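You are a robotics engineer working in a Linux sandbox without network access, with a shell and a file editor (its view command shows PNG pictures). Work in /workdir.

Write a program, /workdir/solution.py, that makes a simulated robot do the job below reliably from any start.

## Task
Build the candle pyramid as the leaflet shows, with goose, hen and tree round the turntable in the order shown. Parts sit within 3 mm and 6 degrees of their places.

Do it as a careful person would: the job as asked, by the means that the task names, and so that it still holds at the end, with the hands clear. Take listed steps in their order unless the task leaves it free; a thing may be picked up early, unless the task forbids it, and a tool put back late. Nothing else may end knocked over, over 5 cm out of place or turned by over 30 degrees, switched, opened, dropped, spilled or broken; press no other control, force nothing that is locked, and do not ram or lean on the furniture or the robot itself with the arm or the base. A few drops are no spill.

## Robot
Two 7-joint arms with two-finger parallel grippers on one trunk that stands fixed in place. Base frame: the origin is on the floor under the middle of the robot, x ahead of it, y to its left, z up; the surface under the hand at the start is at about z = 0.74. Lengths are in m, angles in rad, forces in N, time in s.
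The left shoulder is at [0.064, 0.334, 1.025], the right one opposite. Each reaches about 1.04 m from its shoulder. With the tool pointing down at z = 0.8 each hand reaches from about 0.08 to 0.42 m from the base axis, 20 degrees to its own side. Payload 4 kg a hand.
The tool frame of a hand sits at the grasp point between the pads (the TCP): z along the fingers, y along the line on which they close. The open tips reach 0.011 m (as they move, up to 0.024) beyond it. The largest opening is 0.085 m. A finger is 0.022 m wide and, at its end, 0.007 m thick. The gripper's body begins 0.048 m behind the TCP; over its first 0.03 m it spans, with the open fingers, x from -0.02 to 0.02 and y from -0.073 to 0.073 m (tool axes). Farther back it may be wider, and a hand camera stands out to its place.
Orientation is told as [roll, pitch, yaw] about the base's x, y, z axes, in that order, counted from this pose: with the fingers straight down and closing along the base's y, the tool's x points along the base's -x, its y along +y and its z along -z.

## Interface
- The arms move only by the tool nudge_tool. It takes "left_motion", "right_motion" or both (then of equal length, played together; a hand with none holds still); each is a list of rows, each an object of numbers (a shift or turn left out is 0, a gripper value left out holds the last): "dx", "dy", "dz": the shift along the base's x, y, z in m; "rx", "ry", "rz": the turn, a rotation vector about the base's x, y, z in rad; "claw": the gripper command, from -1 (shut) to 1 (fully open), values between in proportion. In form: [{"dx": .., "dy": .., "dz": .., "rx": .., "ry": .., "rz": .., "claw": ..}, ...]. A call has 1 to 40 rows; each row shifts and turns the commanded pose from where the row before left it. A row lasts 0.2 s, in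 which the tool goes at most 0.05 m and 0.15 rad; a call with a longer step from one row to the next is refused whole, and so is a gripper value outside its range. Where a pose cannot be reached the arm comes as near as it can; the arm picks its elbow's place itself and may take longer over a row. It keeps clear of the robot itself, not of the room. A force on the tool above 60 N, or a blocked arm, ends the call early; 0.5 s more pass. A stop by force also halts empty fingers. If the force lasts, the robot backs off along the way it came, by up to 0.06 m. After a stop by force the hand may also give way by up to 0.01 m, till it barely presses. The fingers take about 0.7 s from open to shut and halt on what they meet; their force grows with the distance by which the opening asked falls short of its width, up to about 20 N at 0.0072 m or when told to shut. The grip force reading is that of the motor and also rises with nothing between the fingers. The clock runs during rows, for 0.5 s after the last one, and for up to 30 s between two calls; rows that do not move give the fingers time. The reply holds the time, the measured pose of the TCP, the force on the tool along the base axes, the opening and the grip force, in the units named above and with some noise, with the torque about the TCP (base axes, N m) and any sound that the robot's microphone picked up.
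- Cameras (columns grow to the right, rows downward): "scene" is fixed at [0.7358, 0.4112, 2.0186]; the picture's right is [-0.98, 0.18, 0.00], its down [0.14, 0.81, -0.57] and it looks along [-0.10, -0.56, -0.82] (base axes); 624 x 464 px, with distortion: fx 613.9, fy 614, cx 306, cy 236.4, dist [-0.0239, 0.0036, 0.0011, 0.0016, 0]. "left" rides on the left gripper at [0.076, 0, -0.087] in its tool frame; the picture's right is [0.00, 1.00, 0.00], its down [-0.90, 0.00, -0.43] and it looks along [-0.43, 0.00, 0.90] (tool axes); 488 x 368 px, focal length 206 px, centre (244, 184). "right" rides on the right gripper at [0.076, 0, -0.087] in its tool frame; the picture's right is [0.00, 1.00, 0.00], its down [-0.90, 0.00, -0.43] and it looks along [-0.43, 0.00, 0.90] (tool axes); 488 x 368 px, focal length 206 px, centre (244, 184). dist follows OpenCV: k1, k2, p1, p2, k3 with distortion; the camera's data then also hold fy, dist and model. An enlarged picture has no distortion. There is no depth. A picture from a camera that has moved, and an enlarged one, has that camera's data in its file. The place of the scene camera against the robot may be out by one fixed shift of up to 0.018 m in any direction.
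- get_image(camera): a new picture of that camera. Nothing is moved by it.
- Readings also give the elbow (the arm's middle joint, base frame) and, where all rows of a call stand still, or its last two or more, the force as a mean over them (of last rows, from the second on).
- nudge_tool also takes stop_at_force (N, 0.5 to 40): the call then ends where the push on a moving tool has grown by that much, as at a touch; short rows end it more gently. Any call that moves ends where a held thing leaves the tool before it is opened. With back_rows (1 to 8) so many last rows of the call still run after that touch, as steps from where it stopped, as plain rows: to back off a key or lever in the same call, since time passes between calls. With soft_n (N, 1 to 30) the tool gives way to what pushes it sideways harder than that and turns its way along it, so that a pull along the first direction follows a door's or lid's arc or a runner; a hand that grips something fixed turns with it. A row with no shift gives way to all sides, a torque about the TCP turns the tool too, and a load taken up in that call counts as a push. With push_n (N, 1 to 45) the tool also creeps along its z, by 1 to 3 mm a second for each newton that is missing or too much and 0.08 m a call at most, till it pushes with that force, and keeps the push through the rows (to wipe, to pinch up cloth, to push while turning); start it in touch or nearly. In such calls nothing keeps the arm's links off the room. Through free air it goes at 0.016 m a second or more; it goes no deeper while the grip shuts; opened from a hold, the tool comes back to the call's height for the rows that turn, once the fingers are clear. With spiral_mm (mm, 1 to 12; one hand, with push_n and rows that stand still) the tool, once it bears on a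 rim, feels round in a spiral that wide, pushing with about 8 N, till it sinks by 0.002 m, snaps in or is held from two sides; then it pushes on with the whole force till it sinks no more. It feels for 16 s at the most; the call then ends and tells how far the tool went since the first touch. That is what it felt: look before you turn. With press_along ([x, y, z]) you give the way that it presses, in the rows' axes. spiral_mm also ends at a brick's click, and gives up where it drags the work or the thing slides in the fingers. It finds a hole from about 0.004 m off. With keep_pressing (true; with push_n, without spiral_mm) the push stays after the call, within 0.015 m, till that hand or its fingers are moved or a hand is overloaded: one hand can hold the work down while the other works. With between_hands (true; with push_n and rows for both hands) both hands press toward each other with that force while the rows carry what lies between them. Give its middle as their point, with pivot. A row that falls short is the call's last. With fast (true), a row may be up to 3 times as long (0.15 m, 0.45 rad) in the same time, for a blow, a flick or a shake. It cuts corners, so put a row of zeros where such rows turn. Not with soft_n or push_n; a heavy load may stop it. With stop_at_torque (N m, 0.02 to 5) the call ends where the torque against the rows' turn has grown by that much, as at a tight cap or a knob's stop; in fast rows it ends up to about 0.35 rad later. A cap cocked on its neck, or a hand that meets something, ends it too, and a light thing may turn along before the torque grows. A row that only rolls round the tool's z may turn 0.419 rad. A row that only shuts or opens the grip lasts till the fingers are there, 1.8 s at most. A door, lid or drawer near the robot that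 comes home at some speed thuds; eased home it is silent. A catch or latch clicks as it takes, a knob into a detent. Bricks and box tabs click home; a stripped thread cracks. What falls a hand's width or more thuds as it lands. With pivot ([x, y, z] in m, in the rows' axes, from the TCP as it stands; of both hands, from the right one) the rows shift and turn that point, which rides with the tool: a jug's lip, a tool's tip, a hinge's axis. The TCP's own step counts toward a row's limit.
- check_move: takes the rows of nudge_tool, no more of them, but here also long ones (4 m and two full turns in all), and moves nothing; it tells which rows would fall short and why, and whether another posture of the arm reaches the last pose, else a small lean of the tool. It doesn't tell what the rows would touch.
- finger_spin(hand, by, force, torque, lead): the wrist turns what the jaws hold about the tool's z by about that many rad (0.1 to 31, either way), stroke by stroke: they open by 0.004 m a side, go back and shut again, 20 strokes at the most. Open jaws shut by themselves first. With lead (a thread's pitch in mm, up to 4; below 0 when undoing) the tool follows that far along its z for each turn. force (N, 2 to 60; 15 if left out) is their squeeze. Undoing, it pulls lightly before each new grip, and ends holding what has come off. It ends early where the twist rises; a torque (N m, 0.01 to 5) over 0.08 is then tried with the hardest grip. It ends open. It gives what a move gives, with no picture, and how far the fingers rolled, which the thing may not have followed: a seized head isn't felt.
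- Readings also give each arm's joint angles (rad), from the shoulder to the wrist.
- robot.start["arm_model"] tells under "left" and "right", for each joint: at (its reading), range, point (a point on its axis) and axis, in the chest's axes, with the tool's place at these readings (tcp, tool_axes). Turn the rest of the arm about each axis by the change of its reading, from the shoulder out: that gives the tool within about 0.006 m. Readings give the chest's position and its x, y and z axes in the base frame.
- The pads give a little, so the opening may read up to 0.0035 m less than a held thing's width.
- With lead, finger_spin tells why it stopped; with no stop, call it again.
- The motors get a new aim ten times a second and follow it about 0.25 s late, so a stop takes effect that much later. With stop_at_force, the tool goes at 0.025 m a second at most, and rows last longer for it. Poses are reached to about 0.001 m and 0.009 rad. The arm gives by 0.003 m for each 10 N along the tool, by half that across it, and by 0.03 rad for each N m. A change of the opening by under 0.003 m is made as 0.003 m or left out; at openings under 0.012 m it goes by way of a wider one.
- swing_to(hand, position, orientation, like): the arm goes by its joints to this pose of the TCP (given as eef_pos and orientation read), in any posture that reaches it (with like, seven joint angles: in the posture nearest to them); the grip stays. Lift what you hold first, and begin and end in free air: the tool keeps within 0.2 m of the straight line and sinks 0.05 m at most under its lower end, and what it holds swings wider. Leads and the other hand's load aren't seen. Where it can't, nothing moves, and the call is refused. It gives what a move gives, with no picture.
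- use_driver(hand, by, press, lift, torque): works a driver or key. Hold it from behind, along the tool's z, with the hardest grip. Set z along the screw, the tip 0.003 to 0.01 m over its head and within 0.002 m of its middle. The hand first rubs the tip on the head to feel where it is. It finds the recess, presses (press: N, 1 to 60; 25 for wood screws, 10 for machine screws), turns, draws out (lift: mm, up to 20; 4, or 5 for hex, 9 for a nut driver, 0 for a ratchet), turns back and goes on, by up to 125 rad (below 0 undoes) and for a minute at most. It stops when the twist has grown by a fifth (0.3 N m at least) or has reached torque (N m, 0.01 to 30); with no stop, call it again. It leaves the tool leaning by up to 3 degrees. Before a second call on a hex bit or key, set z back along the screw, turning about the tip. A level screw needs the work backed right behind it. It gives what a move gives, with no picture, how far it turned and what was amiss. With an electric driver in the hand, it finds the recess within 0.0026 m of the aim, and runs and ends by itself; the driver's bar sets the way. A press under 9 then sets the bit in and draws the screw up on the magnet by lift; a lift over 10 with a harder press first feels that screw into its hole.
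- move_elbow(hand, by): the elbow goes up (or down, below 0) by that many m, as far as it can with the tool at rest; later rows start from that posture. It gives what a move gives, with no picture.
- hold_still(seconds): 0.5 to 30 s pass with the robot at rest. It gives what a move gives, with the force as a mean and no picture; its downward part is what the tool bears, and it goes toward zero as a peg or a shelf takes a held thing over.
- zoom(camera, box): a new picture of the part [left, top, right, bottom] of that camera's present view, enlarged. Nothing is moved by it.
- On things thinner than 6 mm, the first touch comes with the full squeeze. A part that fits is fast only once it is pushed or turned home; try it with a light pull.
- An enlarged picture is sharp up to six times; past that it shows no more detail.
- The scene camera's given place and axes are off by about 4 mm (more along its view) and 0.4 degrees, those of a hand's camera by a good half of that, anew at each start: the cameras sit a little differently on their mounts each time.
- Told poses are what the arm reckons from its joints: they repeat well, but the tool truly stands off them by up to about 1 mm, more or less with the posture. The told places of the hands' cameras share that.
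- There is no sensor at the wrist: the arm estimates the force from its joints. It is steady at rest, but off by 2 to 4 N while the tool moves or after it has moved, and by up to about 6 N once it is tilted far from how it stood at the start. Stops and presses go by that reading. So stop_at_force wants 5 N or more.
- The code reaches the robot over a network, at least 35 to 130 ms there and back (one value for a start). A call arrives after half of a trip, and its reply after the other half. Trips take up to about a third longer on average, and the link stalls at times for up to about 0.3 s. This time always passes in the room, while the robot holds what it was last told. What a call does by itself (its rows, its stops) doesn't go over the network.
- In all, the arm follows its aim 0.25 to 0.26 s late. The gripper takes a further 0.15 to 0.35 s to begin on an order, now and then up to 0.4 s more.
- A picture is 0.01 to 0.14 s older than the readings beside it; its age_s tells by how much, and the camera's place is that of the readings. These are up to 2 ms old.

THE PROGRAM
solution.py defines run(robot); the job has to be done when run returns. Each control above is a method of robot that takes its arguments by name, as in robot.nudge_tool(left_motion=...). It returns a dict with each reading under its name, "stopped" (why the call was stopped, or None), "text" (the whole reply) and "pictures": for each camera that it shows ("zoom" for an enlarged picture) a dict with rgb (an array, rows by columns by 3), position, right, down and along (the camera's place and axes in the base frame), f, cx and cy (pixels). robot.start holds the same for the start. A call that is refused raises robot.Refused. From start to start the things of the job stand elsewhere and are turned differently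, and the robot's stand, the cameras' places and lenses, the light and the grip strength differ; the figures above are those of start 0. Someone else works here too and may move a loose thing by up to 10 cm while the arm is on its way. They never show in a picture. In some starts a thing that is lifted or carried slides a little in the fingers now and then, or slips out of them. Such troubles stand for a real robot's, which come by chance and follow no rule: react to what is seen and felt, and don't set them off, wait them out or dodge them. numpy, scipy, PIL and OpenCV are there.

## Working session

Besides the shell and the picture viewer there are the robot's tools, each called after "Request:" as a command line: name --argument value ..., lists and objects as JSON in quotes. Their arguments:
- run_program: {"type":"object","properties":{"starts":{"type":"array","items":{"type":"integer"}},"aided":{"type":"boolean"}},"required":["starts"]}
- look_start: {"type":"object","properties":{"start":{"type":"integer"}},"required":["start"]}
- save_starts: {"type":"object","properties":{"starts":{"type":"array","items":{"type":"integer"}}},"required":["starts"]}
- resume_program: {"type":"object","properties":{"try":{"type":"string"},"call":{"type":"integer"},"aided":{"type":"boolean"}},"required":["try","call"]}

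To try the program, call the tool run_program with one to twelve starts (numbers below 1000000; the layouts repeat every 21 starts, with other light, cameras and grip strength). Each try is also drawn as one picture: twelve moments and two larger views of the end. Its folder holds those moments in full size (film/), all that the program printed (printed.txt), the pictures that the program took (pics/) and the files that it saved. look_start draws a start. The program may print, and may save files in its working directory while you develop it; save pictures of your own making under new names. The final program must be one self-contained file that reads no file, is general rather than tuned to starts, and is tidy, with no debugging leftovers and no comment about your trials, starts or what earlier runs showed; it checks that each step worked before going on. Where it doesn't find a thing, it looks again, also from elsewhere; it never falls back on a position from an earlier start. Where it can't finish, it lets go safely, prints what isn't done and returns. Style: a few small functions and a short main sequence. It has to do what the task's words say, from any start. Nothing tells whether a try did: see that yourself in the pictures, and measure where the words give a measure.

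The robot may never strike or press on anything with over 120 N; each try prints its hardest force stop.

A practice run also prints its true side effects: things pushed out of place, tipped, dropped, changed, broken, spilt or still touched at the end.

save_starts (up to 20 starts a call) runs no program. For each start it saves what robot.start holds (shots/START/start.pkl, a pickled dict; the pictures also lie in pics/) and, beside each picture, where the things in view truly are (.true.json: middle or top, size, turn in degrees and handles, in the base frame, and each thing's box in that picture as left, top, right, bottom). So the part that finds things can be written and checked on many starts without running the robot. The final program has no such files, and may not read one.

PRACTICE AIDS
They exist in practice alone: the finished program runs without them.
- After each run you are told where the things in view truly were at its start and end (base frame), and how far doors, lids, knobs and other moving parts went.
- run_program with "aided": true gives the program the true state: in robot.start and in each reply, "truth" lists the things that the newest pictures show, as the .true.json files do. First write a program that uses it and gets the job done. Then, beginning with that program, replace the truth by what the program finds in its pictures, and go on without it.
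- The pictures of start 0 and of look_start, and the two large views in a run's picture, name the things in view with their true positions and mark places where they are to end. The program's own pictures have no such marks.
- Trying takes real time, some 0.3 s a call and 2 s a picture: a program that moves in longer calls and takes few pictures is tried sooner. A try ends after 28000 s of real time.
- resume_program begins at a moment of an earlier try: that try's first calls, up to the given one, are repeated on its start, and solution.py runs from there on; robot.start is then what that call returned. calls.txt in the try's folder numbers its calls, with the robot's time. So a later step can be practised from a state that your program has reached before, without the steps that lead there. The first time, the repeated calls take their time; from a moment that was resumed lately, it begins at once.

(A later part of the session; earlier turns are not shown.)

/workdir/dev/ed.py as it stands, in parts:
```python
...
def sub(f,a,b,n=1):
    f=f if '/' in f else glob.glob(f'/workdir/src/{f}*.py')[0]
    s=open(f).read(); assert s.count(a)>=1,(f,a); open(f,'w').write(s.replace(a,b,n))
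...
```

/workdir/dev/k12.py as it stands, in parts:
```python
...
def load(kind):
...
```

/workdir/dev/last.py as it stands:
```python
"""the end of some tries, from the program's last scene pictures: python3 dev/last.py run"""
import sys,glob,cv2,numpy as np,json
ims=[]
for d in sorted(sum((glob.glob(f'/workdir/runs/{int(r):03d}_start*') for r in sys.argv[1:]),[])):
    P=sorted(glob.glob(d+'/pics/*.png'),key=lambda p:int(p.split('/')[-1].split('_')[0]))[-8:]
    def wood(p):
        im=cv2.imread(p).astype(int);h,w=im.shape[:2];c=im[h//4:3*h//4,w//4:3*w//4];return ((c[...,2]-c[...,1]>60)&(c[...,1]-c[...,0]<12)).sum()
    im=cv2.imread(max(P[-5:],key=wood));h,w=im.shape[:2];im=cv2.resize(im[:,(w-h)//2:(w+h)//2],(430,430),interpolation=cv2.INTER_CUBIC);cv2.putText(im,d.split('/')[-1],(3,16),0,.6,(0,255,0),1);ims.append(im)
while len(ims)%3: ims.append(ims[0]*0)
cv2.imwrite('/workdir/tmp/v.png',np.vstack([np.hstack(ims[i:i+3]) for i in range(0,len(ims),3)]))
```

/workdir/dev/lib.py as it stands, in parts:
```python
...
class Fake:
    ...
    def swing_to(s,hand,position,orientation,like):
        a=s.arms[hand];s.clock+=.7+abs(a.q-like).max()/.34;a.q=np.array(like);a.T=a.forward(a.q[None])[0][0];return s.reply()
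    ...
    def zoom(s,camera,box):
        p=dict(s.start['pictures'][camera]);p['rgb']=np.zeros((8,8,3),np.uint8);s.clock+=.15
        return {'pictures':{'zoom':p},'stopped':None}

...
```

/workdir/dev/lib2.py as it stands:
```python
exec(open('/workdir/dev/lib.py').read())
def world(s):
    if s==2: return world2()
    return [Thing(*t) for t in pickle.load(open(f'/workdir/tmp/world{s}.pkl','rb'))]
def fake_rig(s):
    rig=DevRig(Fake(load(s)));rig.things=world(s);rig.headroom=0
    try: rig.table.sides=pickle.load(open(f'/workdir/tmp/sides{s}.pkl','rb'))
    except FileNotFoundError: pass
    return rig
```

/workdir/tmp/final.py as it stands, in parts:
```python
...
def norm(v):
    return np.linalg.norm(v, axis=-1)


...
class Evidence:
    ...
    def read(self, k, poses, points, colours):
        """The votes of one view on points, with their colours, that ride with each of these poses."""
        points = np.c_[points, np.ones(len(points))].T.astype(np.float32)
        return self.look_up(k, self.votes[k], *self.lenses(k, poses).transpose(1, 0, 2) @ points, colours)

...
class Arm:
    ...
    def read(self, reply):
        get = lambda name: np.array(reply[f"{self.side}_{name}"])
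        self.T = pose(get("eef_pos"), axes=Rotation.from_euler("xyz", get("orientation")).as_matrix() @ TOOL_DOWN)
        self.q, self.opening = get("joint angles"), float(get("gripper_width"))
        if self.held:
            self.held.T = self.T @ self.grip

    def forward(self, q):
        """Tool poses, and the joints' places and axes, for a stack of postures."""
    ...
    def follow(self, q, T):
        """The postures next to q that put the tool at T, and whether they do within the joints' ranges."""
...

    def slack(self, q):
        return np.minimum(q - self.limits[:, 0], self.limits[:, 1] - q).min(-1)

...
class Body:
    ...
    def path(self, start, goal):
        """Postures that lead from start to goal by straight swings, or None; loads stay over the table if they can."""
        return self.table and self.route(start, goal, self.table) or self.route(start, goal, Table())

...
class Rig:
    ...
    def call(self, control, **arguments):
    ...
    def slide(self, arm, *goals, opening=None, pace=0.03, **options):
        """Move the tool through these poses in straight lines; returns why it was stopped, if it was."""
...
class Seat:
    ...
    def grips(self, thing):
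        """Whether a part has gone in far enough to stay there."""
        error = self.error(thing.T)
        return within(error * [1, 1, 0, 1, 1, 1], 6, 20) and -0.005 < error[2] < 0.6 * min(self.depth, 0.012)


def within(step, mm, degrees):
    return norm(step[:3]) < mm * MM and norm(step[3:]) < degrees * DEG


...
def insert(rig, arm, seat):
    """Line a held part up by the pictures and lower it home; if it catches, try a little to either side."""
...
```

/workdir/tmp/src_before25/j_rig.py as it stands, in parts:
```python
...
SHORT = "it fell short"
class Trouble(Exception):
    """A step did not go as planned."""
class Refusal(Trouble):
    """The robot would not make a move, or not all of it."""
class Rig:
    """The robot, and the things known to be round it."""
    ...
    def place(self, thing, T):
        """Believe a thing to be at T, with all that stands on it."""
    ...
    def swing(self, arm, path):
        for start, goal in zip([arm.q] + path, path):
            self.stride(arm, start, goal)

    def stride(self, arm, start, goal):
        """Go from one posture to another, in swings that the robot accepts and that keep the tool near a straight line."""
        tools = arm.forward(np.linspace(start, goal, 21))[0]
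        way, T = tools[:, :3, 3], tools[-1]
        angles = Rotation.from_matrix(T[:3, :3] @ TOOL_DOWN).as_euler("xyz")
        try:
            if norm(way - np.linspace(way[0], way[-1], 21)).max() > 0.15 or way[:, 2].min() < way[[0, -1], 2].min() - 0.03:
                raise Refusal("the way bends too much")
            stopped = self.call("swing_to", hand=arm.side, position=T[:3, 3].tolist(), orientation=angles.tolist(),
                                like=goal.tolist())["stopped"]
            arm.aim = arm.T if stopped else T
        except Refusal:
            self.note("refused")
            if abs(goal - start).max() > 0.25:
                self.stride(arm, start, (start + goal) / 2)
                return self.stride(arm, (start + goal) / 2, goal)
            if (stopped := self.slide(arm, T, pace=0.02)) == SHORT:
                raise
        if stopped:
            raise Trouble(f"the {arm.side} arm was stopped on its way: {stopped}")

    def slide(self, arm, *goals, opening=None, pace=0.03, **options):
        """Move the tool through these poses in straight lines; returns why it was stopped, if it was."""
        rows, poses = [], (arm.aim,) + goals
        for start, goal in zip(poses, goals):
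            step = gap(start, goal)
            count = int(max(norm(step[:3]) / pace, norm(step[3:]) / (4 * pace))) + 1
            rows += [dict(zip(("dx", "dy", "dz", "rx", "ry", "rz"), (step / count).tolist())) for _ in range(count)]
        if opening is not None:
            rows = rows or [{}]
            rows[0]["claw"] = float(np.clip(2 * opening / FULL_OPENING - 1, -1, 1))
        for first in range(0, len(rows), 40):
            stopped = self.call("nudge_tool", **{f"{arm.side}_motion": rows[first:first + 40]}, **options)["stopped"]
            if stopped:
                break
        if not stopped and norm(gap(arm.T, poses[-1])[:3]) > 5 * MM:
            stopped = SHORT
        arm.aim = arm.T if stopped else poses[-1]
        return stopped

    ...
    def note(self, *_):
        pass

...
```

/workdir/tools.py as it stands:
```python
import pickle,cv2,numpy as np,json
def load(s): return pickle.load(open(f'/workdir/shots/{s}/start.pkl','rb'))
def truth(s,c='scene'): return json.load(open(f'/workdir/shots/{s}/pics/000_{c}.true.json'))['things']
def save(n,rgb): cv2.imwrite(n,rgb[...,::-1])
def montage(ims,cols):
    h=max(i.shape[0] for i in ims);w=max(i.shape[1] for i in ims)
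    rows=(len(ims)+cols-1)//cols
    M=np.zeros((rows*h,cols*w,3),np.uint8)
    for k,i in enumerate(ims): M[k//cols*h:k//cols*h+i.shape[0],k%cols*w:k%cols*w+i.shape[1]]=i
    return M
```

```bash
cd /workdir && export OPENBLAS_NUM_THREADS=1 && cat > dev/k24.py <<'E'
import pickle,numpy as np
R=pickle.load(open('/workdir/tmp/swings23.pkl','rb'))
dq=np.array([r['q']-r['q0'] for r in R]);dt=np.array([r['dt'] for r in R]);m=abs(dq).max(1)
ez=np.array([r['e'][2] for r in R])*1e3
rc=lambda p,s:np.hypot(*(p[:2]-[.064,.334 if s=='left' else -.334]))
reach=np.array([[rc(r['p0'],r['s']),rc(r['p'],r['s'])] for r in R])
lever=lambda q:.42*np.sin(q[1])+.314*np.sin(q[1]+q[3]*np.cos(q[2]))
lv=np.array([[lever(r['q0']),lever(r['q'])] for r in R])
T=np.maximum(.3,m/.33);a=abs(dq[:,1])/T**2
for th in(.85,.88,.9,.93,.95): print(th,(reach.max(1)>th).sum(),((reach.max(1)>th)&(a>.15)).sum())
k=np.nonzero((reach.max(1)>.92))[0]
for i in k[np.argsort(-a[k])][:50]: print(R[i]['id'],'reach',reach[i].round(2),'wrist',lv[i].round(2),'dq2',dq[i,1].round(2),'dq4',dq[i,3].round(2),'max',m[i].round(2),'a',a[i].round(2),'ez',ez[i].round(1))
E
python3 dev/k24.py | cut -c1-150
```

```text
0.85 716 127
0.88 421 69
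0.9 312 48
0.93 174 20
0.95 112 12
025_start58 420 right reach [0.94 0.96] wrist [0.66 0.66] dq2 -0.19 dq4 0.06 max 0.19 a 0.57 ez -0.1
019_start56 670 right reach [0.91 0.93] wrist [0.63 0.67] dq2 0.2 dq4 0.0 max 0.2 a 0.55 ez 0.0
019_start53 79 right reach [0.92 0.9 ] wrist [0.65 0.65] dq2 0.2 dq4 0.0 max 0.2 a 0.55 ez 0.4
016_start16 637 right reach [1.   1.02] wrist [0.7  0.72] dq2 0.2 dq4 -0.0 max 0.2 a 0.54 ez -16.8
025_start47 104 left reach [0.93 0.98] wrist [0.7 0.7] dq2 -0.18 dq4 -0.19 max 0.19 a 0.53 ez 24.5
017_start35 767 right reach [0.92 0.92] wrist [0.66 0.66] dq2 -0.04 dq4 -0.05 max 0.09 a 0.49 ez 0.7
015_start26 764 left reach [0.93 0.92] wrist [0.63 0.64] dq2 0.13 dq4 -0.15 max 0.19 a 0.41 ez 0.4
015_start26 93 left reach [0.93 0.97] wrist [0.7  0.68] dq2 -0.27 dq4 0.02 max 0.27 a 0.4 ez -10.1
019_start53 795 left reach [0.94 0.94] wrist [0.69 0.69] dq2 0.03 dq4 -0.0 max 0.05 a 0.38 ez 0.6
015_start26 763 left reach [0.91 0.92] wrist [0.6  0.63] dq2 0.13 dq4 -0.16 max 0.2 a 0.36 ez 1.2
/010_start2 368 right reach [0.94 0.92] wrist [0.65 0.61] dq2 -0.15 dq4 0.09 max 0.22 a 0.36 ez -0.1
022_start39 139 left reach [0.89 0.94] wrist [0.71 0.69] dq2 -0.17 dq4 -0.13 max 0.25 a 0.31 ez 2.6
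017_start35 699 right reach [0.91 0.92] wrist [0.68 0.7 ] dq2 0.1 dq4 -0.09 max 0.19 a 0.29 ez 0.3
017_start35 698 right reach [0.95 0.91] wrist [0.7  0.68] dq2 -0.41 dq4 0.09 max 0.41 a 0.26 ez 0.9
016_start16 899 right reach [0.91 0.92] wrist [0.66 0.67] dq2 0.06 dq4 -0.13 max 0.16 a 0.26 ez 0.5
015_start26 777 left reach [0.97 0.9 ] wrist [0.69 0.68] dq2 -0.45 dq4 0.0 max 0.45 a 0.24 ez 0.4
017_start37 632 right reach [0.94 0.92] wrist [0.69 0.65] dq2 -0.46 dq4 0.19 max 0.46 a 0.23 ez 0.3
016_start16 766 right reach [0.91 0.92] wrist [0.66 0.67] dq2 0.06 dq4 -0.13 max 0.17 a 0.23 ez 0.3
016_start11 515 left reach [0.93 0.89] wrist [0.63 0.59] dq2 -0.08 dq4 0.2 max 0.2 a 0.22 ez 0.4
017_start35 422 right reach [0.86 0.94] wrist [0.6 0.7] dq2 0.35 dq4 -0.41 max 0.44 a 0.2 ez -0.4
/010_start2 366 right reach [0.91 0.94] wrist [0.7  0.65] dq2 -0.3 dq4 0.18 max 0.41 a 0.19 ez 0.3
025_start36 83 right reach [0.92 0.83] wrist [0.71 0.65] dq2 -0.39 dq4 0.26 max 0.48 a 0.19 ez 0.2
025_start58 571 right reach [0.9  0.95] wrist [0.61 0.65] dq2 0.1 dq4 -0.24 max 0.24 a 0.18 ez -0.3
025_start58 574 right reach [0.99 1.02] wrist [0.69 0.71] dq2 0.09 dq4 -0.24 max 0.24 a 0.18 ez 0.8
025_start58 573 right reach [0.95 0.99] wrist [0.65 0.69] dq2 0.09 dq4 -0.24 max 0.24 a 0.18 ez 0.3
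016_start11 159 right reach [0.95 0.79] wrist [0.69 0.56] dq2 -0.64 dq4 0.58 max 0.64 a 0.17 ez -0.2
015_start26 94 left reach [0.97 0.94] wrist [0.68 0.69] dq2 0.17 dq4 0.12 max 0.33 a 0.16 ez 0.7
020_start27 197 left reach [0.98 0.95] wrist [0.67 0.65] dq2 -0.06 dq4 -0.07 max 0.21 a 0.16 ez 0.5
021_start30 93 left reach [0.9  0.93] wrist [0.66 0.69] dq2 0.22 dq4 -0.03 max 0.39 a 0.16 ez -0.3
017_start35 748 right reach [0.97 0.97] wrist [0.7 0.7] dq2 0.02 dq4 0.1 max 0.11 a 0.15 ez 0.7
016_start11 516 left reach [0.89 0.93] wrist [0.59 0.63] dq2 -0.27 dq4 -0.22 max 0.44 a 0.15 ez 0.8
020_start27 196 left reach [0.98 0.98] wrist [0.68 0.67] dq2 -0.07 dq4 -0.06 max 0.23 a 0.13 ez -0.7
017_start35 453 right reach [0.94 0.8 ] wrist [0.69 0.54] dq2 -0.49 dq4 0.6 max 0.64 a 0.13 ez 0.3
016_start16 426 right reach [0.94 0.97] wrist [0.67 0.69] dq2 -0.17 dq4 -0.12 max 0.39 a 0.12 ez -0.3
016_start16 164 right reach [0.93 0.7 ] wrist [0.69 0.53] dq2 -0.45 dq4 0.55 max 0.63 a 0.12 ez -0.1
016_start16 266 right reach [0.97 0.94] wrist [0.72 0.67] dq2 -0.25 dq4 0.41 max 0.48 a 0.12 ez 0.5
015_start26 620 left reach [0.95 0.87] wrist [0.69 0.62] dq2 -0.23 dq4 0.47 max 0.47 a 0.12 ez 0.3
022_start39 1108 left reach [0.93 0.83] wrist [0.7  0.64] dq2 -0.32 dq4 0.24 max 0.56 a 0.11 ez -0.2
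021_start34 184 right reach [0.92 0.93] wrist [0.62 0.65] dq2 0.12 dq4 -0.1 max 0.34 a 0.11 ez 0.0
025_start58 742 right reach [0.99 1.01] wrist [0.7  0.71] dq2 0.05 dq4 -0.03 max 0.22 a 0.11 ez -0.3
025_start47 750 left reach [0.88 0.95] wrist [0.58 0.7 ] dq2 0.46 dq4 -0.52 max 0.71 a 0.1 ez 0.6
/014_start2 487 right reach [0.91 0.94] wrist [0.63 0.65] dq2 0.05 dq4 0.02 max 0.22 a 0.1 ez 0.8
017_start37 521 right reach [0.95 0.73] wrist [0.7  0.57] dq2 -0.58 dq4 0.37 max 0.81 a 0.1 ez 0.1
019_start53 380 left reach [0.93 0.91] wrist [0.7  0.71] dq2 0.14 dq4 -0.05 max 0.4 a 0.09 ez 0.2
016_start16 447 right reach [0.97 0.73] wrist [0.69 0.6 ] dq2 -0.53 dq4 0.63 max 0.79 a 0.09 ez -0.2
/014_start2 490 right reach [0.97 0.98] wrist [0.66 0.67] dq2 0.04 dq4 0.03 max 0.23 a 0.09 ez -0.1
019_start53 89 right reach [0.95 0.67] wrist [0.69 0.56] dq2 -0.61 dq4 0.6 max 0.85 a 0.09 ez 0.5
022_start21 1042 left reach [0.9  0.95] wrist [0.7  0.67] dq2 -0.21 dq4 0.05 max 0.5 a 0.09 ez 0.2
022_start21 1043 left reach [0.95 0.93] wrist [0.67 0.62] dq2 -0.21 dq4 0.04 max 0.5 a 0.09 ez 0.1
016_start16 398 right reach [0.92 0.94] wrist [0.62 0.67] dq2 0.29 dq4 -0.31 max 0.59 a 0.09 ez 0.6
```

```bash
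cd /workdir && cat > solution.py <<'E'
import os
os.environ['OPENBLAS_NUM_THREADS']='1'
exec(open('/workdir/dev/lib.py').read())
def run(robot):
    st=pickle.load(open('/workdir/runs/028_start112/start.pkl','rb')) if os.path.exists('/workdir/runs/028_start112/start.pkl') else robot.start
    print('arm_model' in robot.start)
    if 'arm_model' not in st:
        st=dict(robot.start);st['arm_model']=pickle.load(open('/workdir/runs/025_start58/log.pkl','rb'))[0]['arm_model']
    arm=Arm(st,'right');arm.read(robot.hold_still(seconds=1))
    e2=np.eye(7)[1];qb=arm.q-0.08*e2
    def to(q):
        T=arm.forward(q[None])[0][0]
        try: r=robot.swing_to(hand='right',position=T[:3,3].tolist(),orientation=Rotation.from_matrix(T[:3,:3]@TOOL_DOWN).as_euler('xyz').tolist(),like=q.tolist())
        except robot.Refused: return 'refused'
        arm.read(r);return round((arm.T[2,3]-T[2,3])*1e3,1)
    print([to(q) for q in np.linspace(arm.q,qb,4)[1:]])
    for n in (1,2,3,4,6):
        up=[to(q) for q in np.linspace(qb,qb-.2*e2,n+1)[1:]];robot.hold_still(seconds=.5)
        dn=[to(q) for q in np.linspace(qb-.2*e2,qb,n+1)[1:]];robot.hold_still(seconds=.5)
        print(n,'up',*up,'down',*dn)
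    for d in (.35,.5):
        up=to(qb-d*e2);robot.hold_still(seconds=.5);dn=to(qb);robot.hold_still(seconds=.5);print(d,up,dn)
E
```

```text
(no output)
```

Request:
resume_program --try "026_start112" --call 619

```text
start 112: the program ran to its end; ended at 946 s after 54 calls; force stops 0; side effects: pyr vane is still touched; picture: runs/029_start112/film.png
truly, at the start (base frame, m): pyramid base middle [0.416, 0.642, 0.764], turned -40.0 degrees; turned column middle [0.155, 0.792, 0.82], turned -45.0 degrees; pyramid candle middle [0.113, 0.75, 0.791], turned -45.0 degrees; turned column middle [0.194, 0.753, 0.82], turned -45.0 degrees; pyramid candle middle [0.152, 0.711, 0.791], turned -45.0 degrees; turned column middle [0.233, 0.714, 0.82], turned -45.0 degrees; pyramid candle middle [0.191, 0.672, 0.791], turned -45.0 degrees; pyramid turntable middle [-0.039, 0.818, 0.821], turned -40.0 degrees; wooden goose middle [0.498, 0.421, 0.765], turned 43.0 degrees; wooden hen middle [0.529, 0.226, 0.759], turned -173.0 degrees; wooden apple tree middle [0.514, 0.314, 0.765], turned 84.0 degrees; pyramid yoke middle [0.331, 0.937, 0.751], turned -50.0 degrees; vane hub middle [0.604, 0.268, 0.767], turned 127.0 degrees; pyramid vane middle [0.254, 0.531, 0.751], turned -82.0 degrees; pyramid vane middle [0.585, 0.492, 0.772], turned 52.0 degrees; pyramid vane middle [0.629, 0.458, 0.772], turned 52.0 degrees
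truly, at the end (base frame, m): pyramid base middle [0.416, 0.642, 0.764], turned -40.0 degrees; turned column middle [0.343, 0.655, 0.837], turned 101.0 degrees; pyramid candle middle [0.356, 0.57, 0.809], turned -47.0 degrees; turned column middle [0.442, 0.573, 0.837], turned -97.0 degrees; pyramid candle middle [0.383, 0.731, 0.809], turned -85.0 degrees; turned column middle [0.464, 0.7, 0.837], turned -87.0 degrees; pyramid candle middle [0.509, 0.627, 0.809], turned -95.0 degrees; pyramid turntable middle [0.416, 0.642, 0.853], turned -87.0 degrees; wooden goose middle [0.433, 0.672, 0.818], turned 155.0 degrees; wooden hen middle [0.382, 0.642, 0.812], turned -87.0 degrees; wooden apple tree middle [0.434, 0.615, 0.818], turned -56.0 degrees; pyramid yoke middle [0.428, 0.657, 0.895], turned -40.0 degrees; vane hub middle [0.416, 0.643, 0.946], turned -176.0 degrees; pyramid vane middle [0.342, 0.641, 1.066], turned -172.0 degrees; pyramid vane middle [0.456, 0.583, 0.944], turned -56.0 degrees; pyramid vane middle [0.448, 0.708, 0.944], turned 64.0 degrees
True
[np.float64(-0.4), np.float64(-1.4), np.float64(-0.8)]
1 up -7.7 down 3.6
2 up 1.8 -2.2 down 8.0 -11.0
3 up 1.5 -2.3 -0.3 down 5.0 -4.5 -14.3
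4 up -4.5 -3.5 -0.4 -1.5 down -0.2 6.1 4.4 -6.4
6 up -7.8 -8.5 0.3 -0.2 0.0 -0.5 down 0.3 2.0 -0.4 3.6 -1.8 -4.8
0.35 0.2 0.9
0.5 -1.3 -0.0
```

```bash
cd /workdir && cat > solution.py <<'E'
import os
os.environ['OPENBLAS_NUM_THREADS']='1'
exec(open('/workdir/dev/lib.py').read())
def run(robot):
    rig=Rig(robot);arm=rig.arms[1];rig.call('hold_still',seconds=1);arm.aim=arm.T
    e2=np.eye(7)[1];qb=arm.q-0.08*e2
    def trace(): return [robot.zoom(camera='right',box=[200,150,280,210])['pictures']['zoom']['position'][2] for _ in range(4)]
    def to(q,pace,tr=False):
        tools=arm.forward(np.linspace(arm.q,q,6))[0]
        s=rig.slide(arm,*tools[1:],pace=pace);e=round((arm.T[2,3]-tools[-1][2,3])*1e3,1)
        z=np.ptp(trace())*1e3 if tr else 0
        rig.call('hold_still',seconds=.5)
        return f'[{s} e {e} ptp {z:.1f} dq {(arm.q-q).round(2)}]'
    print(to(qb,.01))
    for pace in (.01,.02,.03,.045):
        print(pace,'up',to(qb-.2*e2,pace),'down',to(qb,pace,True))
    q=qb+[.1,-.15,.3,.25,-.3,.2,.3]
    print('swivel',to(q,.02),to(qb,.02))
E
```

```text
(no output)
```

Request:
resume_program --try "026_start112" --call 619

```text
start 112: the program ran to its end; ended at 925 s after 39 calls; force stops 0; side effects: pyr vane is still touched; picture: runs/030_start112/film.png
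truly, at the start (base frame, m): pyramid base middle [0.416, 0.642, 0.764], turned -40.0 degrees; turned column middle [0.155, 0.792, 0.82], turned -45.0 degrees; pyramid candle middle [0.113, 0.75, 0.791], turned -45.0 degrees; turned column middle [0.194, 0.753, 0.82], turned -45.0 degrees; pyramid candle middle [0.152, 0.711, 0.791], turned -45.0 degrees; turned column middle [0.233, 0.714, 0.82], turned -45.0 degrees; pyramid candle middle [0.191, 0.672, 0.791], turned -45.0 degrees; pyramid turntable middle [-0.039, 0.818, 0.821], turned -40.0 degrees; wooden goose middle [0.498, 0.421, 0.765], turned 43.0 degrees; wooden hen middle [0.529, 0.226, 0.759], turned -173.0 degrees; wooden apple tree middle [0.514, 0.314, 0.765], turned 84.0 degrees; pyramid yoke middle [0.331, 0.937, 0.751], turned -50.0 degrees; vane hub middle [0.604, 0.268, 0.767], turned 127.0 degrees; pyramid vane middle [0.254, 0.531, 0.751], turned -82.0 degrees; pyramid vane middle [0.585, 0.492, 0.772], turned 52.0 degrees; pyramid vane middle [0.629, 0.458, 0.772], turned 52.0 degrees
truly, at the end (base frame, m): pyramid base middle [0.416, 0.642, 0.764], turned -40.0 degrees; turned column middle [0.343, 0.655, 0.837], turned 101.0 degrees; pyramid candle middle [0.356, 0.57, 0.809], turned -47.0 degrees; turned column middle [0.442, 0.573, 0.837], turned -97.0 degrees; pyramid candle middle [0.383, 0.731, 0.809], turned -85.0 degrees; turned column middle [0.464, 0.7, 0.837], turned -87.0 degrees; pyramid candle middle [0.509, 0.627, 0.809], turned -95.0 degrees; pyramid turntable middle [0.416, 0.642, 0.853], turned -87.0 degrees; wooden goose middle [0.433, 0.672, 0.818], turned 155.0 degrees; wooden hen middle [0.382, 0.642, 0.812], turned -87.0 degrees; wooden apple tree middle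 [0.434, 0.615, 0.818], turned -56.0 degrees; pyramid yoke middle [0.428, 0.657, 0.895], turned -40.0 degrees; vane hub middle [0.416, 0.643, 0.946], turned -176.0 degrees; pyramid vane middle [0.343, 0.636, 1.069], turned -176.0 degrees; pyramid vane middle [0.456, 0.583, 0.944], turned -56.0 degrees; pyramid vane middle [0.448, 0.708, 0.944], turned 64.0 degrees
[None e 0.7 ptp 0.0 dq [ 0.01 -0.    0.05 -0.01 -0.07 -0.01  0.03]]
0.01 up [None e 0.6 ptp 0.0 dq [ 0.01  0.01 -0.01 -0.02 -0.   -0.02  0.02]] down [None e 0.9 ptp 0.2 dq [ 0.   -0.01  0.03  0.01 -0.02  0.01 -0.  ]]
0.02 up [None e -0.6 ptp 0.0 dq [ 0.   -0.    0.03 -0.   -0.03  0.    0.01]] down [None e 0.7 ptp 0.3 dq [ 0.01 -0.    0.07 -0.   -0.08  0.01  0.02]]
0.03 up [None e -0.4 ptp 0.0 dq [ 0.   -0.    0.01  0.01 -0.    0.   -0.01]] down [None e -0.3 ptp 0.2 dq [ 0.01  0.    0.03 -0.01 -0.03 -0.    0.01]]
0.045 up [None e -0.5 ptp 0.0 dq [ 0.01 -0.    0.04  0.01 -0.04  0.01  0.  ]] down [None e 3.5 ptp 2.9 dq [ 0.   -0.01  0.06  0.02 -0.06  0.01  0.  ]]
swivel [None e 0.1 ptp 0.0 dq [-0.06  0.03 -0.26 -0.    0.36 -0.05 -0.15]] [None e -0.8 ptp 0.0 dq [ 0.01 -0.01  0.06  0.   -0.06  0.    0.  ]]
```

```bash
cd /workdir && cp -r src tmp/src_before31 && python3 - <<'E'
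import sys; sys.path.insert(0,'dev')
from ed import sub
sub('g_arm','''    def slack(self, q):
''','''    def jolts(self, start, goal):
        """Whether a swing would overshoot: short ones are brisk, and the shoulder of a stretched arm can't brake them."""
        reach = norm((self.forward(np.array([start, goal]))[0][:, :3, 3] - self.shoulder)[:, :2]).max()
        seconds = max(0.3, 3 * abs(goal - start).max())
        return reach > 0.88 and abs(goal - start)[1] > 0.18 * seconds ** 2

    def slack(self, q):
''')
s=open('src/j_rig.py').read()
a=s.index('    def stride(self');b=s.index('    def slide(self')
s=s[:a]+'''    def stride(self, arm, start, goal, gently=True):
        """Go from one posture to another, in swings that the robot accepts and that keep the tool near a straight line."""
        tools = arm.forward(np.linspace(start, goal, 21))[0]
        way, T = tools[:, :3, 3], tools[-1]
        try:
            if gently and arm.jolts(start, goal):
                stopped = self.slide(arm, *tools[4::4], pace=0.02)
                self.note("eased", stopped, abs(goal - start).max(), abs(goal - arm.q).max())
                if stopped == SHORT or not stopped and abs(goal - arm.q).max() > 0.15:
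                    return self.stride(arm, arm.q, goal, gently=False)
            elif norm(way - np.linspace(way[0], way[-1], 21)).max() > 0.15 or way[:, 2].min() < way[[0, -1], 2].min() - 0.03:
                raise Refusal("the way bends too much")
            else:
                stopped = self.swing_to(arm, goal, T)
        except Refusal:
            self.note("refused")
            if abs(goal - start).max() > 0.25:
                self.stride(arm, start, (start + goal) / 2, gently)
                return self.stride(arm, (start + goal) / 2, goal, gently)
            if (stopped := self.slide(arm, T, pace=0.02)) == SHORT:
                raise
        if stopped:
            raise Trouble(f"the {arm.side} arm was stopped on its way: {stopped}")

    def swing_to(self, arm, q, T):
        """Make one swing, and wait for the arm to settle if it ends off its goal; returns why it was stopped, if it was."""
        angles = Rotation.from_matrix(T[:3, :3] @ TOOL_DOWN).as_euler("xyz")
        stopped = self.call("swing_to", hand=arm.side, position=T[:3, 3].tolist(), orientation=angles.tolist(),
                            like=q.tolist())["stopped"]
        arm.aim = arm.T if stopped else T
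        if norm(gap(arm.T, arm.aim)[:3]) > 2 * MM:
            self.note("unsettled", gap(arm.T, T))
            self.call("hold_still", seconds=1)
        return stopped

'''+s[b:]
open('src/j_rig.py','w').write(s)
sub('k_task','''        """Whether a part has gone in far enough to stay there."""
        error = self.error(thing.T)
        return within(error * [1, 1, 0, 1, 1, 1], 6, 20) and -0.005 < error[2] < 0.6 * min(self.depth, 0.012)
''','''        """Whether a part has gone in far enough to stay there; a vane binds early, and would take the hub up with it."""
        error, height = self.error(thing.T), self.depth - 5 * MM if self.kind == "vane" else 0.6 * min(self.depth, 0.012)
        return within(error * [1, 1, 0, 1, 1, 1], 6, 20) and -0.005 < error[2] < height
''')
E
sed -n '/    def stride/,/    def swing_to/p' src/j_rig.py | head -5; cat dev/f1.py | head -30; grep -n "class Fake" -A32 dev/lib.py | cut -c1-170
```

```text
    def stride(self, arm, start, goal, gently=True):
        """Go from one posture to another, in swings that the robot accepts and that keep the tool near a straight line."""
        tools = arm.forward(np.linspace(start, goal, 21))[0]
        way, T = tools[:, :3, 3], tools[-1]
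        try:
"""dry run on saved worlds: python3 dev/f1.py "[0,1]" """
exec(open('/workdir/dev/lib2.py').read())
import traceback
def locate(rig,thing,views): return True
def follow_spin(*a,**k): pass
def follow_rotor(*a): pass
def measure(rig,thing,seat,afresh=0): return seat.error(thing.T)
Rig.pictures=lambda *a: []
def stayed(*a): return True
_slide=Rig.slide
def slide(s,arm,*g,opening=None,**k):
    if opening==0: opening=s.want
    return _slide(s,arm,*g,opening=opening,**k)
Rig.slide=slide
_close=close_on
def close_on(rig,arm,thing,width,tool): rig.want=width;return _close(rig,arm,thing,width,tool)
for s in eval(sys.argv[1]):
    rig=fake_rig(s);out=[];T0=time.time();plans=[]
    rig.note=lambda *a: plans.append(a) if a[0]=='plan' else None
    t0=time.time();H=[t for t in rig.things if t.kind in STEPS and hemmed_in(rig,t)];out.append(f'hemmed {[t.kind for t in H]} {time.time()-t0:.0f}s')
    for t in H:
        try:
            a=fetch(rig,[t])
            if not a: raise Trouble('cannot fetch')
            a();set_down(rig,rig.holder());out.append(f'->{t.T[:2,3].round(2)}')
        except Trouble as e:
            out.append(f'**{e}**')
            for a in rig.arms: a.held=None
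    for n in range(150):
        todo=[k for k in undone(rig) if any(not t.seat for t in all_of(rig,k))]
54:class Fake:
55-    """kinematics only"""
56-    class Refused(Exception): pass
57-    def __init__(s,start): s.start=start;s.arms={k:Arm(start,k) for k in('left','right')};s.clock=0
58-    def reply(s):
59-        r={'stopped':None,'clock':s.clock}
60-        for k,a in s.arms.items():
61-            r.update({k+'_eef_pos':a.T[:3,3],k+'_orientation':Rotation.from_matrix(a.T[:3,:3]@TOOL_DOWN).as_euler('xyz'),k+'_joint angles':a.q,k+'_gripper_width':a.ope
62-        return r
63-    def swing_to(s,hand,position,orientation,like):
64-        a=s.arms[hand];s.clock+=.7+abs(a.q-like).max()/.34;a.q=np.array(like);a.T=a.forward(a.q[None])[0][0];return s.reply()
65-    def nudge_tool(s,**k):
66-        for h,a in s.arms.items():
67-            for row in k.get(h+'_motion',()):
68-                a.T=moved(a.T,np.array([row.get(n,0) for n in('dx','dy','dz','rx','ry','rz')],float));q,ok=a.follow(a.q,a.T[None]);a.q=q[0];s.clock+=.2
69-                if not ok[0]: print('   !! unreachable row',h,a.q.round(2))
70-                if 'claw' in row: a.opening=(row['claw']+1)/2*.085;s.clock+=.8
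71-        s.clock+=.6;return s.reply()
72-    def zoom(s,camera,box):
73-        p=dict(s.start['pictures'][camera]);p['rgb']=np.zeros((8,8,3),np.uint8);s.clock+=.15
74-        return {'pictures':{'zoom':p},'stopped':None}
75-
76-def restore(rig,note):
77-    rig.things=[Thing(k,T) for k,T in note['things']]
78-    for t,s in zip(rig.things,note['seats']):
79-        if s: t.seat=Seat(t.kind,rig.things[s[0]],np.zeros(3));t.seat.local=s[1];rig.part=t
80-    for a,(h,grip,width,aim) in zip(rig.arms,note['hands']):
81-        a.held,a.grip,a.width,a.aim=(rig.things[h] if h else None),grip,width,aim
82-    for c in [a.camera for a in rig.arms]+[rig.scene]: c.fix=note['fix'][c.name]
83-    rig.table.height,rig.table.sides=note.get('table',(rig.things[0].T[2,3] if rig.things else TABLE,rig.table.sides))
```

```bash
cd /workdir && export OPENBLAS_NUM_THREADS=1 && python3 - <<'E'
s=open('src/j_rig.py').read()
a=s.index('    def stride(self');b=s.index('    def swing_to(self')
s=s[:a]+'''    def stride(self, arm, start, goal, gently=True):
        """Go from one posture to another, in swings that the robot accepts and that keep the tool near a straight line."""
        if gently and arm.jolts(start, goal):
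            return self.ease(arm, start, goal)
        tools = arm.forward(np.linspace(start, goal, 21))[0]
        way, T = tools[:, :3, 3], tools[-1]
        try:
            if norm(way - np.linspace(way[0], way[-1], 21)).max() > 0.15 or way[:, 2].min() < way[[0, -1], 2].min() - 0.03:
                raise Refusal("the way bends too much")
            stopped = self.swing_to(arm, goal, T)
        except Refusal:
            self.note("refused")
            if abs(goal - start).max() > 0.25:
                self.stride(arm, start, (start + goal) / 2, gently)
                return self.stride(arm, (start + goal) / 2, goal, gently)
            if (stopped := self.slide(arm, T, pace=0.02)) == SHORT:
                raise
        if stopped:
            raise Trouble(f"the {arm.side} arm was stopped on its way: {stopped}")

    def ease(self, arm, start, goal):
        """Take the tool slowly along a swing's way, and then bring the elbow round to its place."""
        stopped = self.slide(arm, *arm.forward(np.linspace(start, goal, 6)[1:])[0], pace=0.02)
        self.note("eased", stopped, abs(goal - start).max(), abs(goal - arm.q).max())
        if stopped not in (None, SHORT):
            raise Trouble(f"the {arm.side} arm was stopped on its way: {stopped}")
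        if stopped or abs(goal - arm.q).max() > 0.15:
            self.stride(arm, arm.q, goal, gently=False)

'''+s[b:]
open('src/j_rig.py','w').write(s)
E
cat > solution.py <<'E'
import os
os.environ['OPENBLAS_NUM_THREADS']='1'
exec(open('/workdir/dev/lib.py').read())
def run(robot):
    rig=Rig(robot);rig.note=lambda *a:print('   ',*a);arm=rig.arms[1];rig.call('hold_still',seconds=1);arm.aim=arm.T
    e2=np.eye(7)[1];q0=arm.q;qb=arm.q-0.04*e2
    sw=arm.follow(qb+np.array([0,0,.35,0,-.35,0,0]),arm.forward(qb[None])[0])[0][0]
    for name,path in (('up',[qb]),('via',[qb-.2*e2,qb]),('swivel via',[sw-.2*e2,sw]),('null',[qb]),('via2',[qb+[.1,-.2,.2,.25,-.2,.2,.3],qb])):
        print(name);rig.swing(arm,path);T=arm.forward(path[-1][None])[0][0]
        print('  e',(gap(T,arm.T)[:3]*1e3).round(1),(arm.q-path[-1]).round(2))
E
```

```text
(no output)
```

Request:
resume_program --try "026_start112" --call 619

```text
start 112: the program ran to its end; ended at 908 s after 12 calls; force stops 0; side effects: pyr vane is still touched; picture: runs/031_start112/film.png
truly, at the start (base frame, m): pyramid base middle [0.416, 0.642, 0.764], turned -40.0 degrees; turned column middle [0.155, 0.792, 0.82], turned -45.0 degrees; pyramid candle middle [0.113, 0.75, 0.791], turned -45.0 degrees; turned column middle [0.194, 0.753, 0.82], turned -45.0 degrees; pyramid candle middle [0.152, 0.711, 0.791], turned -45.0 degrees; turned column middle [0.233, 0.714, 0.82], turned -45.0 degrees; pyramid candle middle [0.191, 0.672, 0.791], turned -45.0 degrees; pyramid turntable middle [-0.039, 0.818, 0.821], turned -40.0 degrees; wooden goose middle [0.498, 0.421, 0.765], turned 43.0 degrees; wooden hen middle [0.529, 0.226, 0.759], turned -173.0 degrees; wooden apple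 tree middle [0.514, 0.314, 0.765], turned 84.0 degrees; pyramid yoke middle [0.331, 0.937, 0.751], turned -50.0 degrees; vane hub middle [0.604, 0.268, 0.767], turned 127.0 degrees; pyramid vane middle [0.254, 0.531, 0.751], turned -82.0 degrees; pyramid vane middle [0.585, 0.492, 0.772], turned 52.0 degrees; pyramid vane middle [0.629, 0.458, 0.772], turned 52.0 degrees
truly, at the end (base frame, m): pyramid base middle [0.416, 0.642, 0.764], turned -40.0 degrees; turned column middle [0.343, 0.655, 0.837], turned 101.0 degrees; pyramid candle middle [0.356, 0.57, 0.809], turned -47.0 degrees; turned column middle [0.442, 0.573, 0.837], turned -97.0 degrees; pyramid candle middle [0.383, 0.731, 0.809], turned -85.0 degrees; turned column middle [0.464, 0.7, 0.837], turned -87.0 degrees; pyramid candle middle [0.509, 0.627, 0.809], turned -95.0 degrees; pyramid turntable middle [0.416, 0.642, 0.853], turned -87.0 degrees; wooden goose middle [0.433, 0.672, 0.818], turned 155.0 degrees; wooden hen middle [0.382, 0.642, 0.812], turned -87.0 degrees; wooden apple tree middle [0.434, 0.615, 0.818], turned -56.0 degrees; pyramid yoke middle [0.428, 0.657, 0.895], turned -40.0 degrees; vane hub middle [0.416, 0.643, 0.946], turned -176.0 degrees; pyramid vane middle [0.342, 0.643, 1.026], turned -170.0 degrees; pyramid vane middle [0.456, 0.583, 0.944], turned -56.0 degrees; pyramid vane middle [0.448, 0.708, 0.944], turned 64.0 degrees
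up
    eased None 0.040000000000000036 0.08899999999999997
  e [-0.6  0.   0.3] [ 0.01 -0.    0.07 -0.01 -0.09 -0.    0.03]
via
    eased None 0.19599999999999995 0.01499999999999968
    eased None 0.19999999999999996 0.039000000000000035
  e [-0.   0.  -0.5] [ 0.   -0.01  0.04  0.01 -0.04  0.01 -0.  ]
swivel via
    eased None 0.3237614185504891 0.2897614185504893
    eased None 0.19999999999999996 0.03576141855048931
  e [-0.2  0.5 -0.4] [-0.    0.01 -0.03 -0.01  0.04 -0.01 -0.01]
null
  e [-0.1  0.2 -0.3] [ 0.    0.   -0.03 -0.01  0.03 -0.01 -0.  ]
via2
    eased None 0.30299999999999994 0.3610000000000002
    eased None 0.30000000000000004 0.16199999999999992
  e [-0.1  0.2  0.1] [-0.   -0.   -0.01  0.01  0.02  0.   -0.  ]
```

```bash
cd /workdir && export OPENBLAS_NUM_THREADS=1 && python3 dev/build.py install && cp solution.py tmp/final_v3.py && (timeout 200 python3 dev/f1.py "[7]" | tail -3 | cut -c1-600); python3 dev/last.py 26
```

```text
2734 lines; longest 130
7 cpu 101 sim 677 hemmed [] 16s vane:handl(4.5) vane:handr(4.6) vane:putl(0.3,0s+17) vane:spinl(7.1,-85d) vane:handl(4.6)
```

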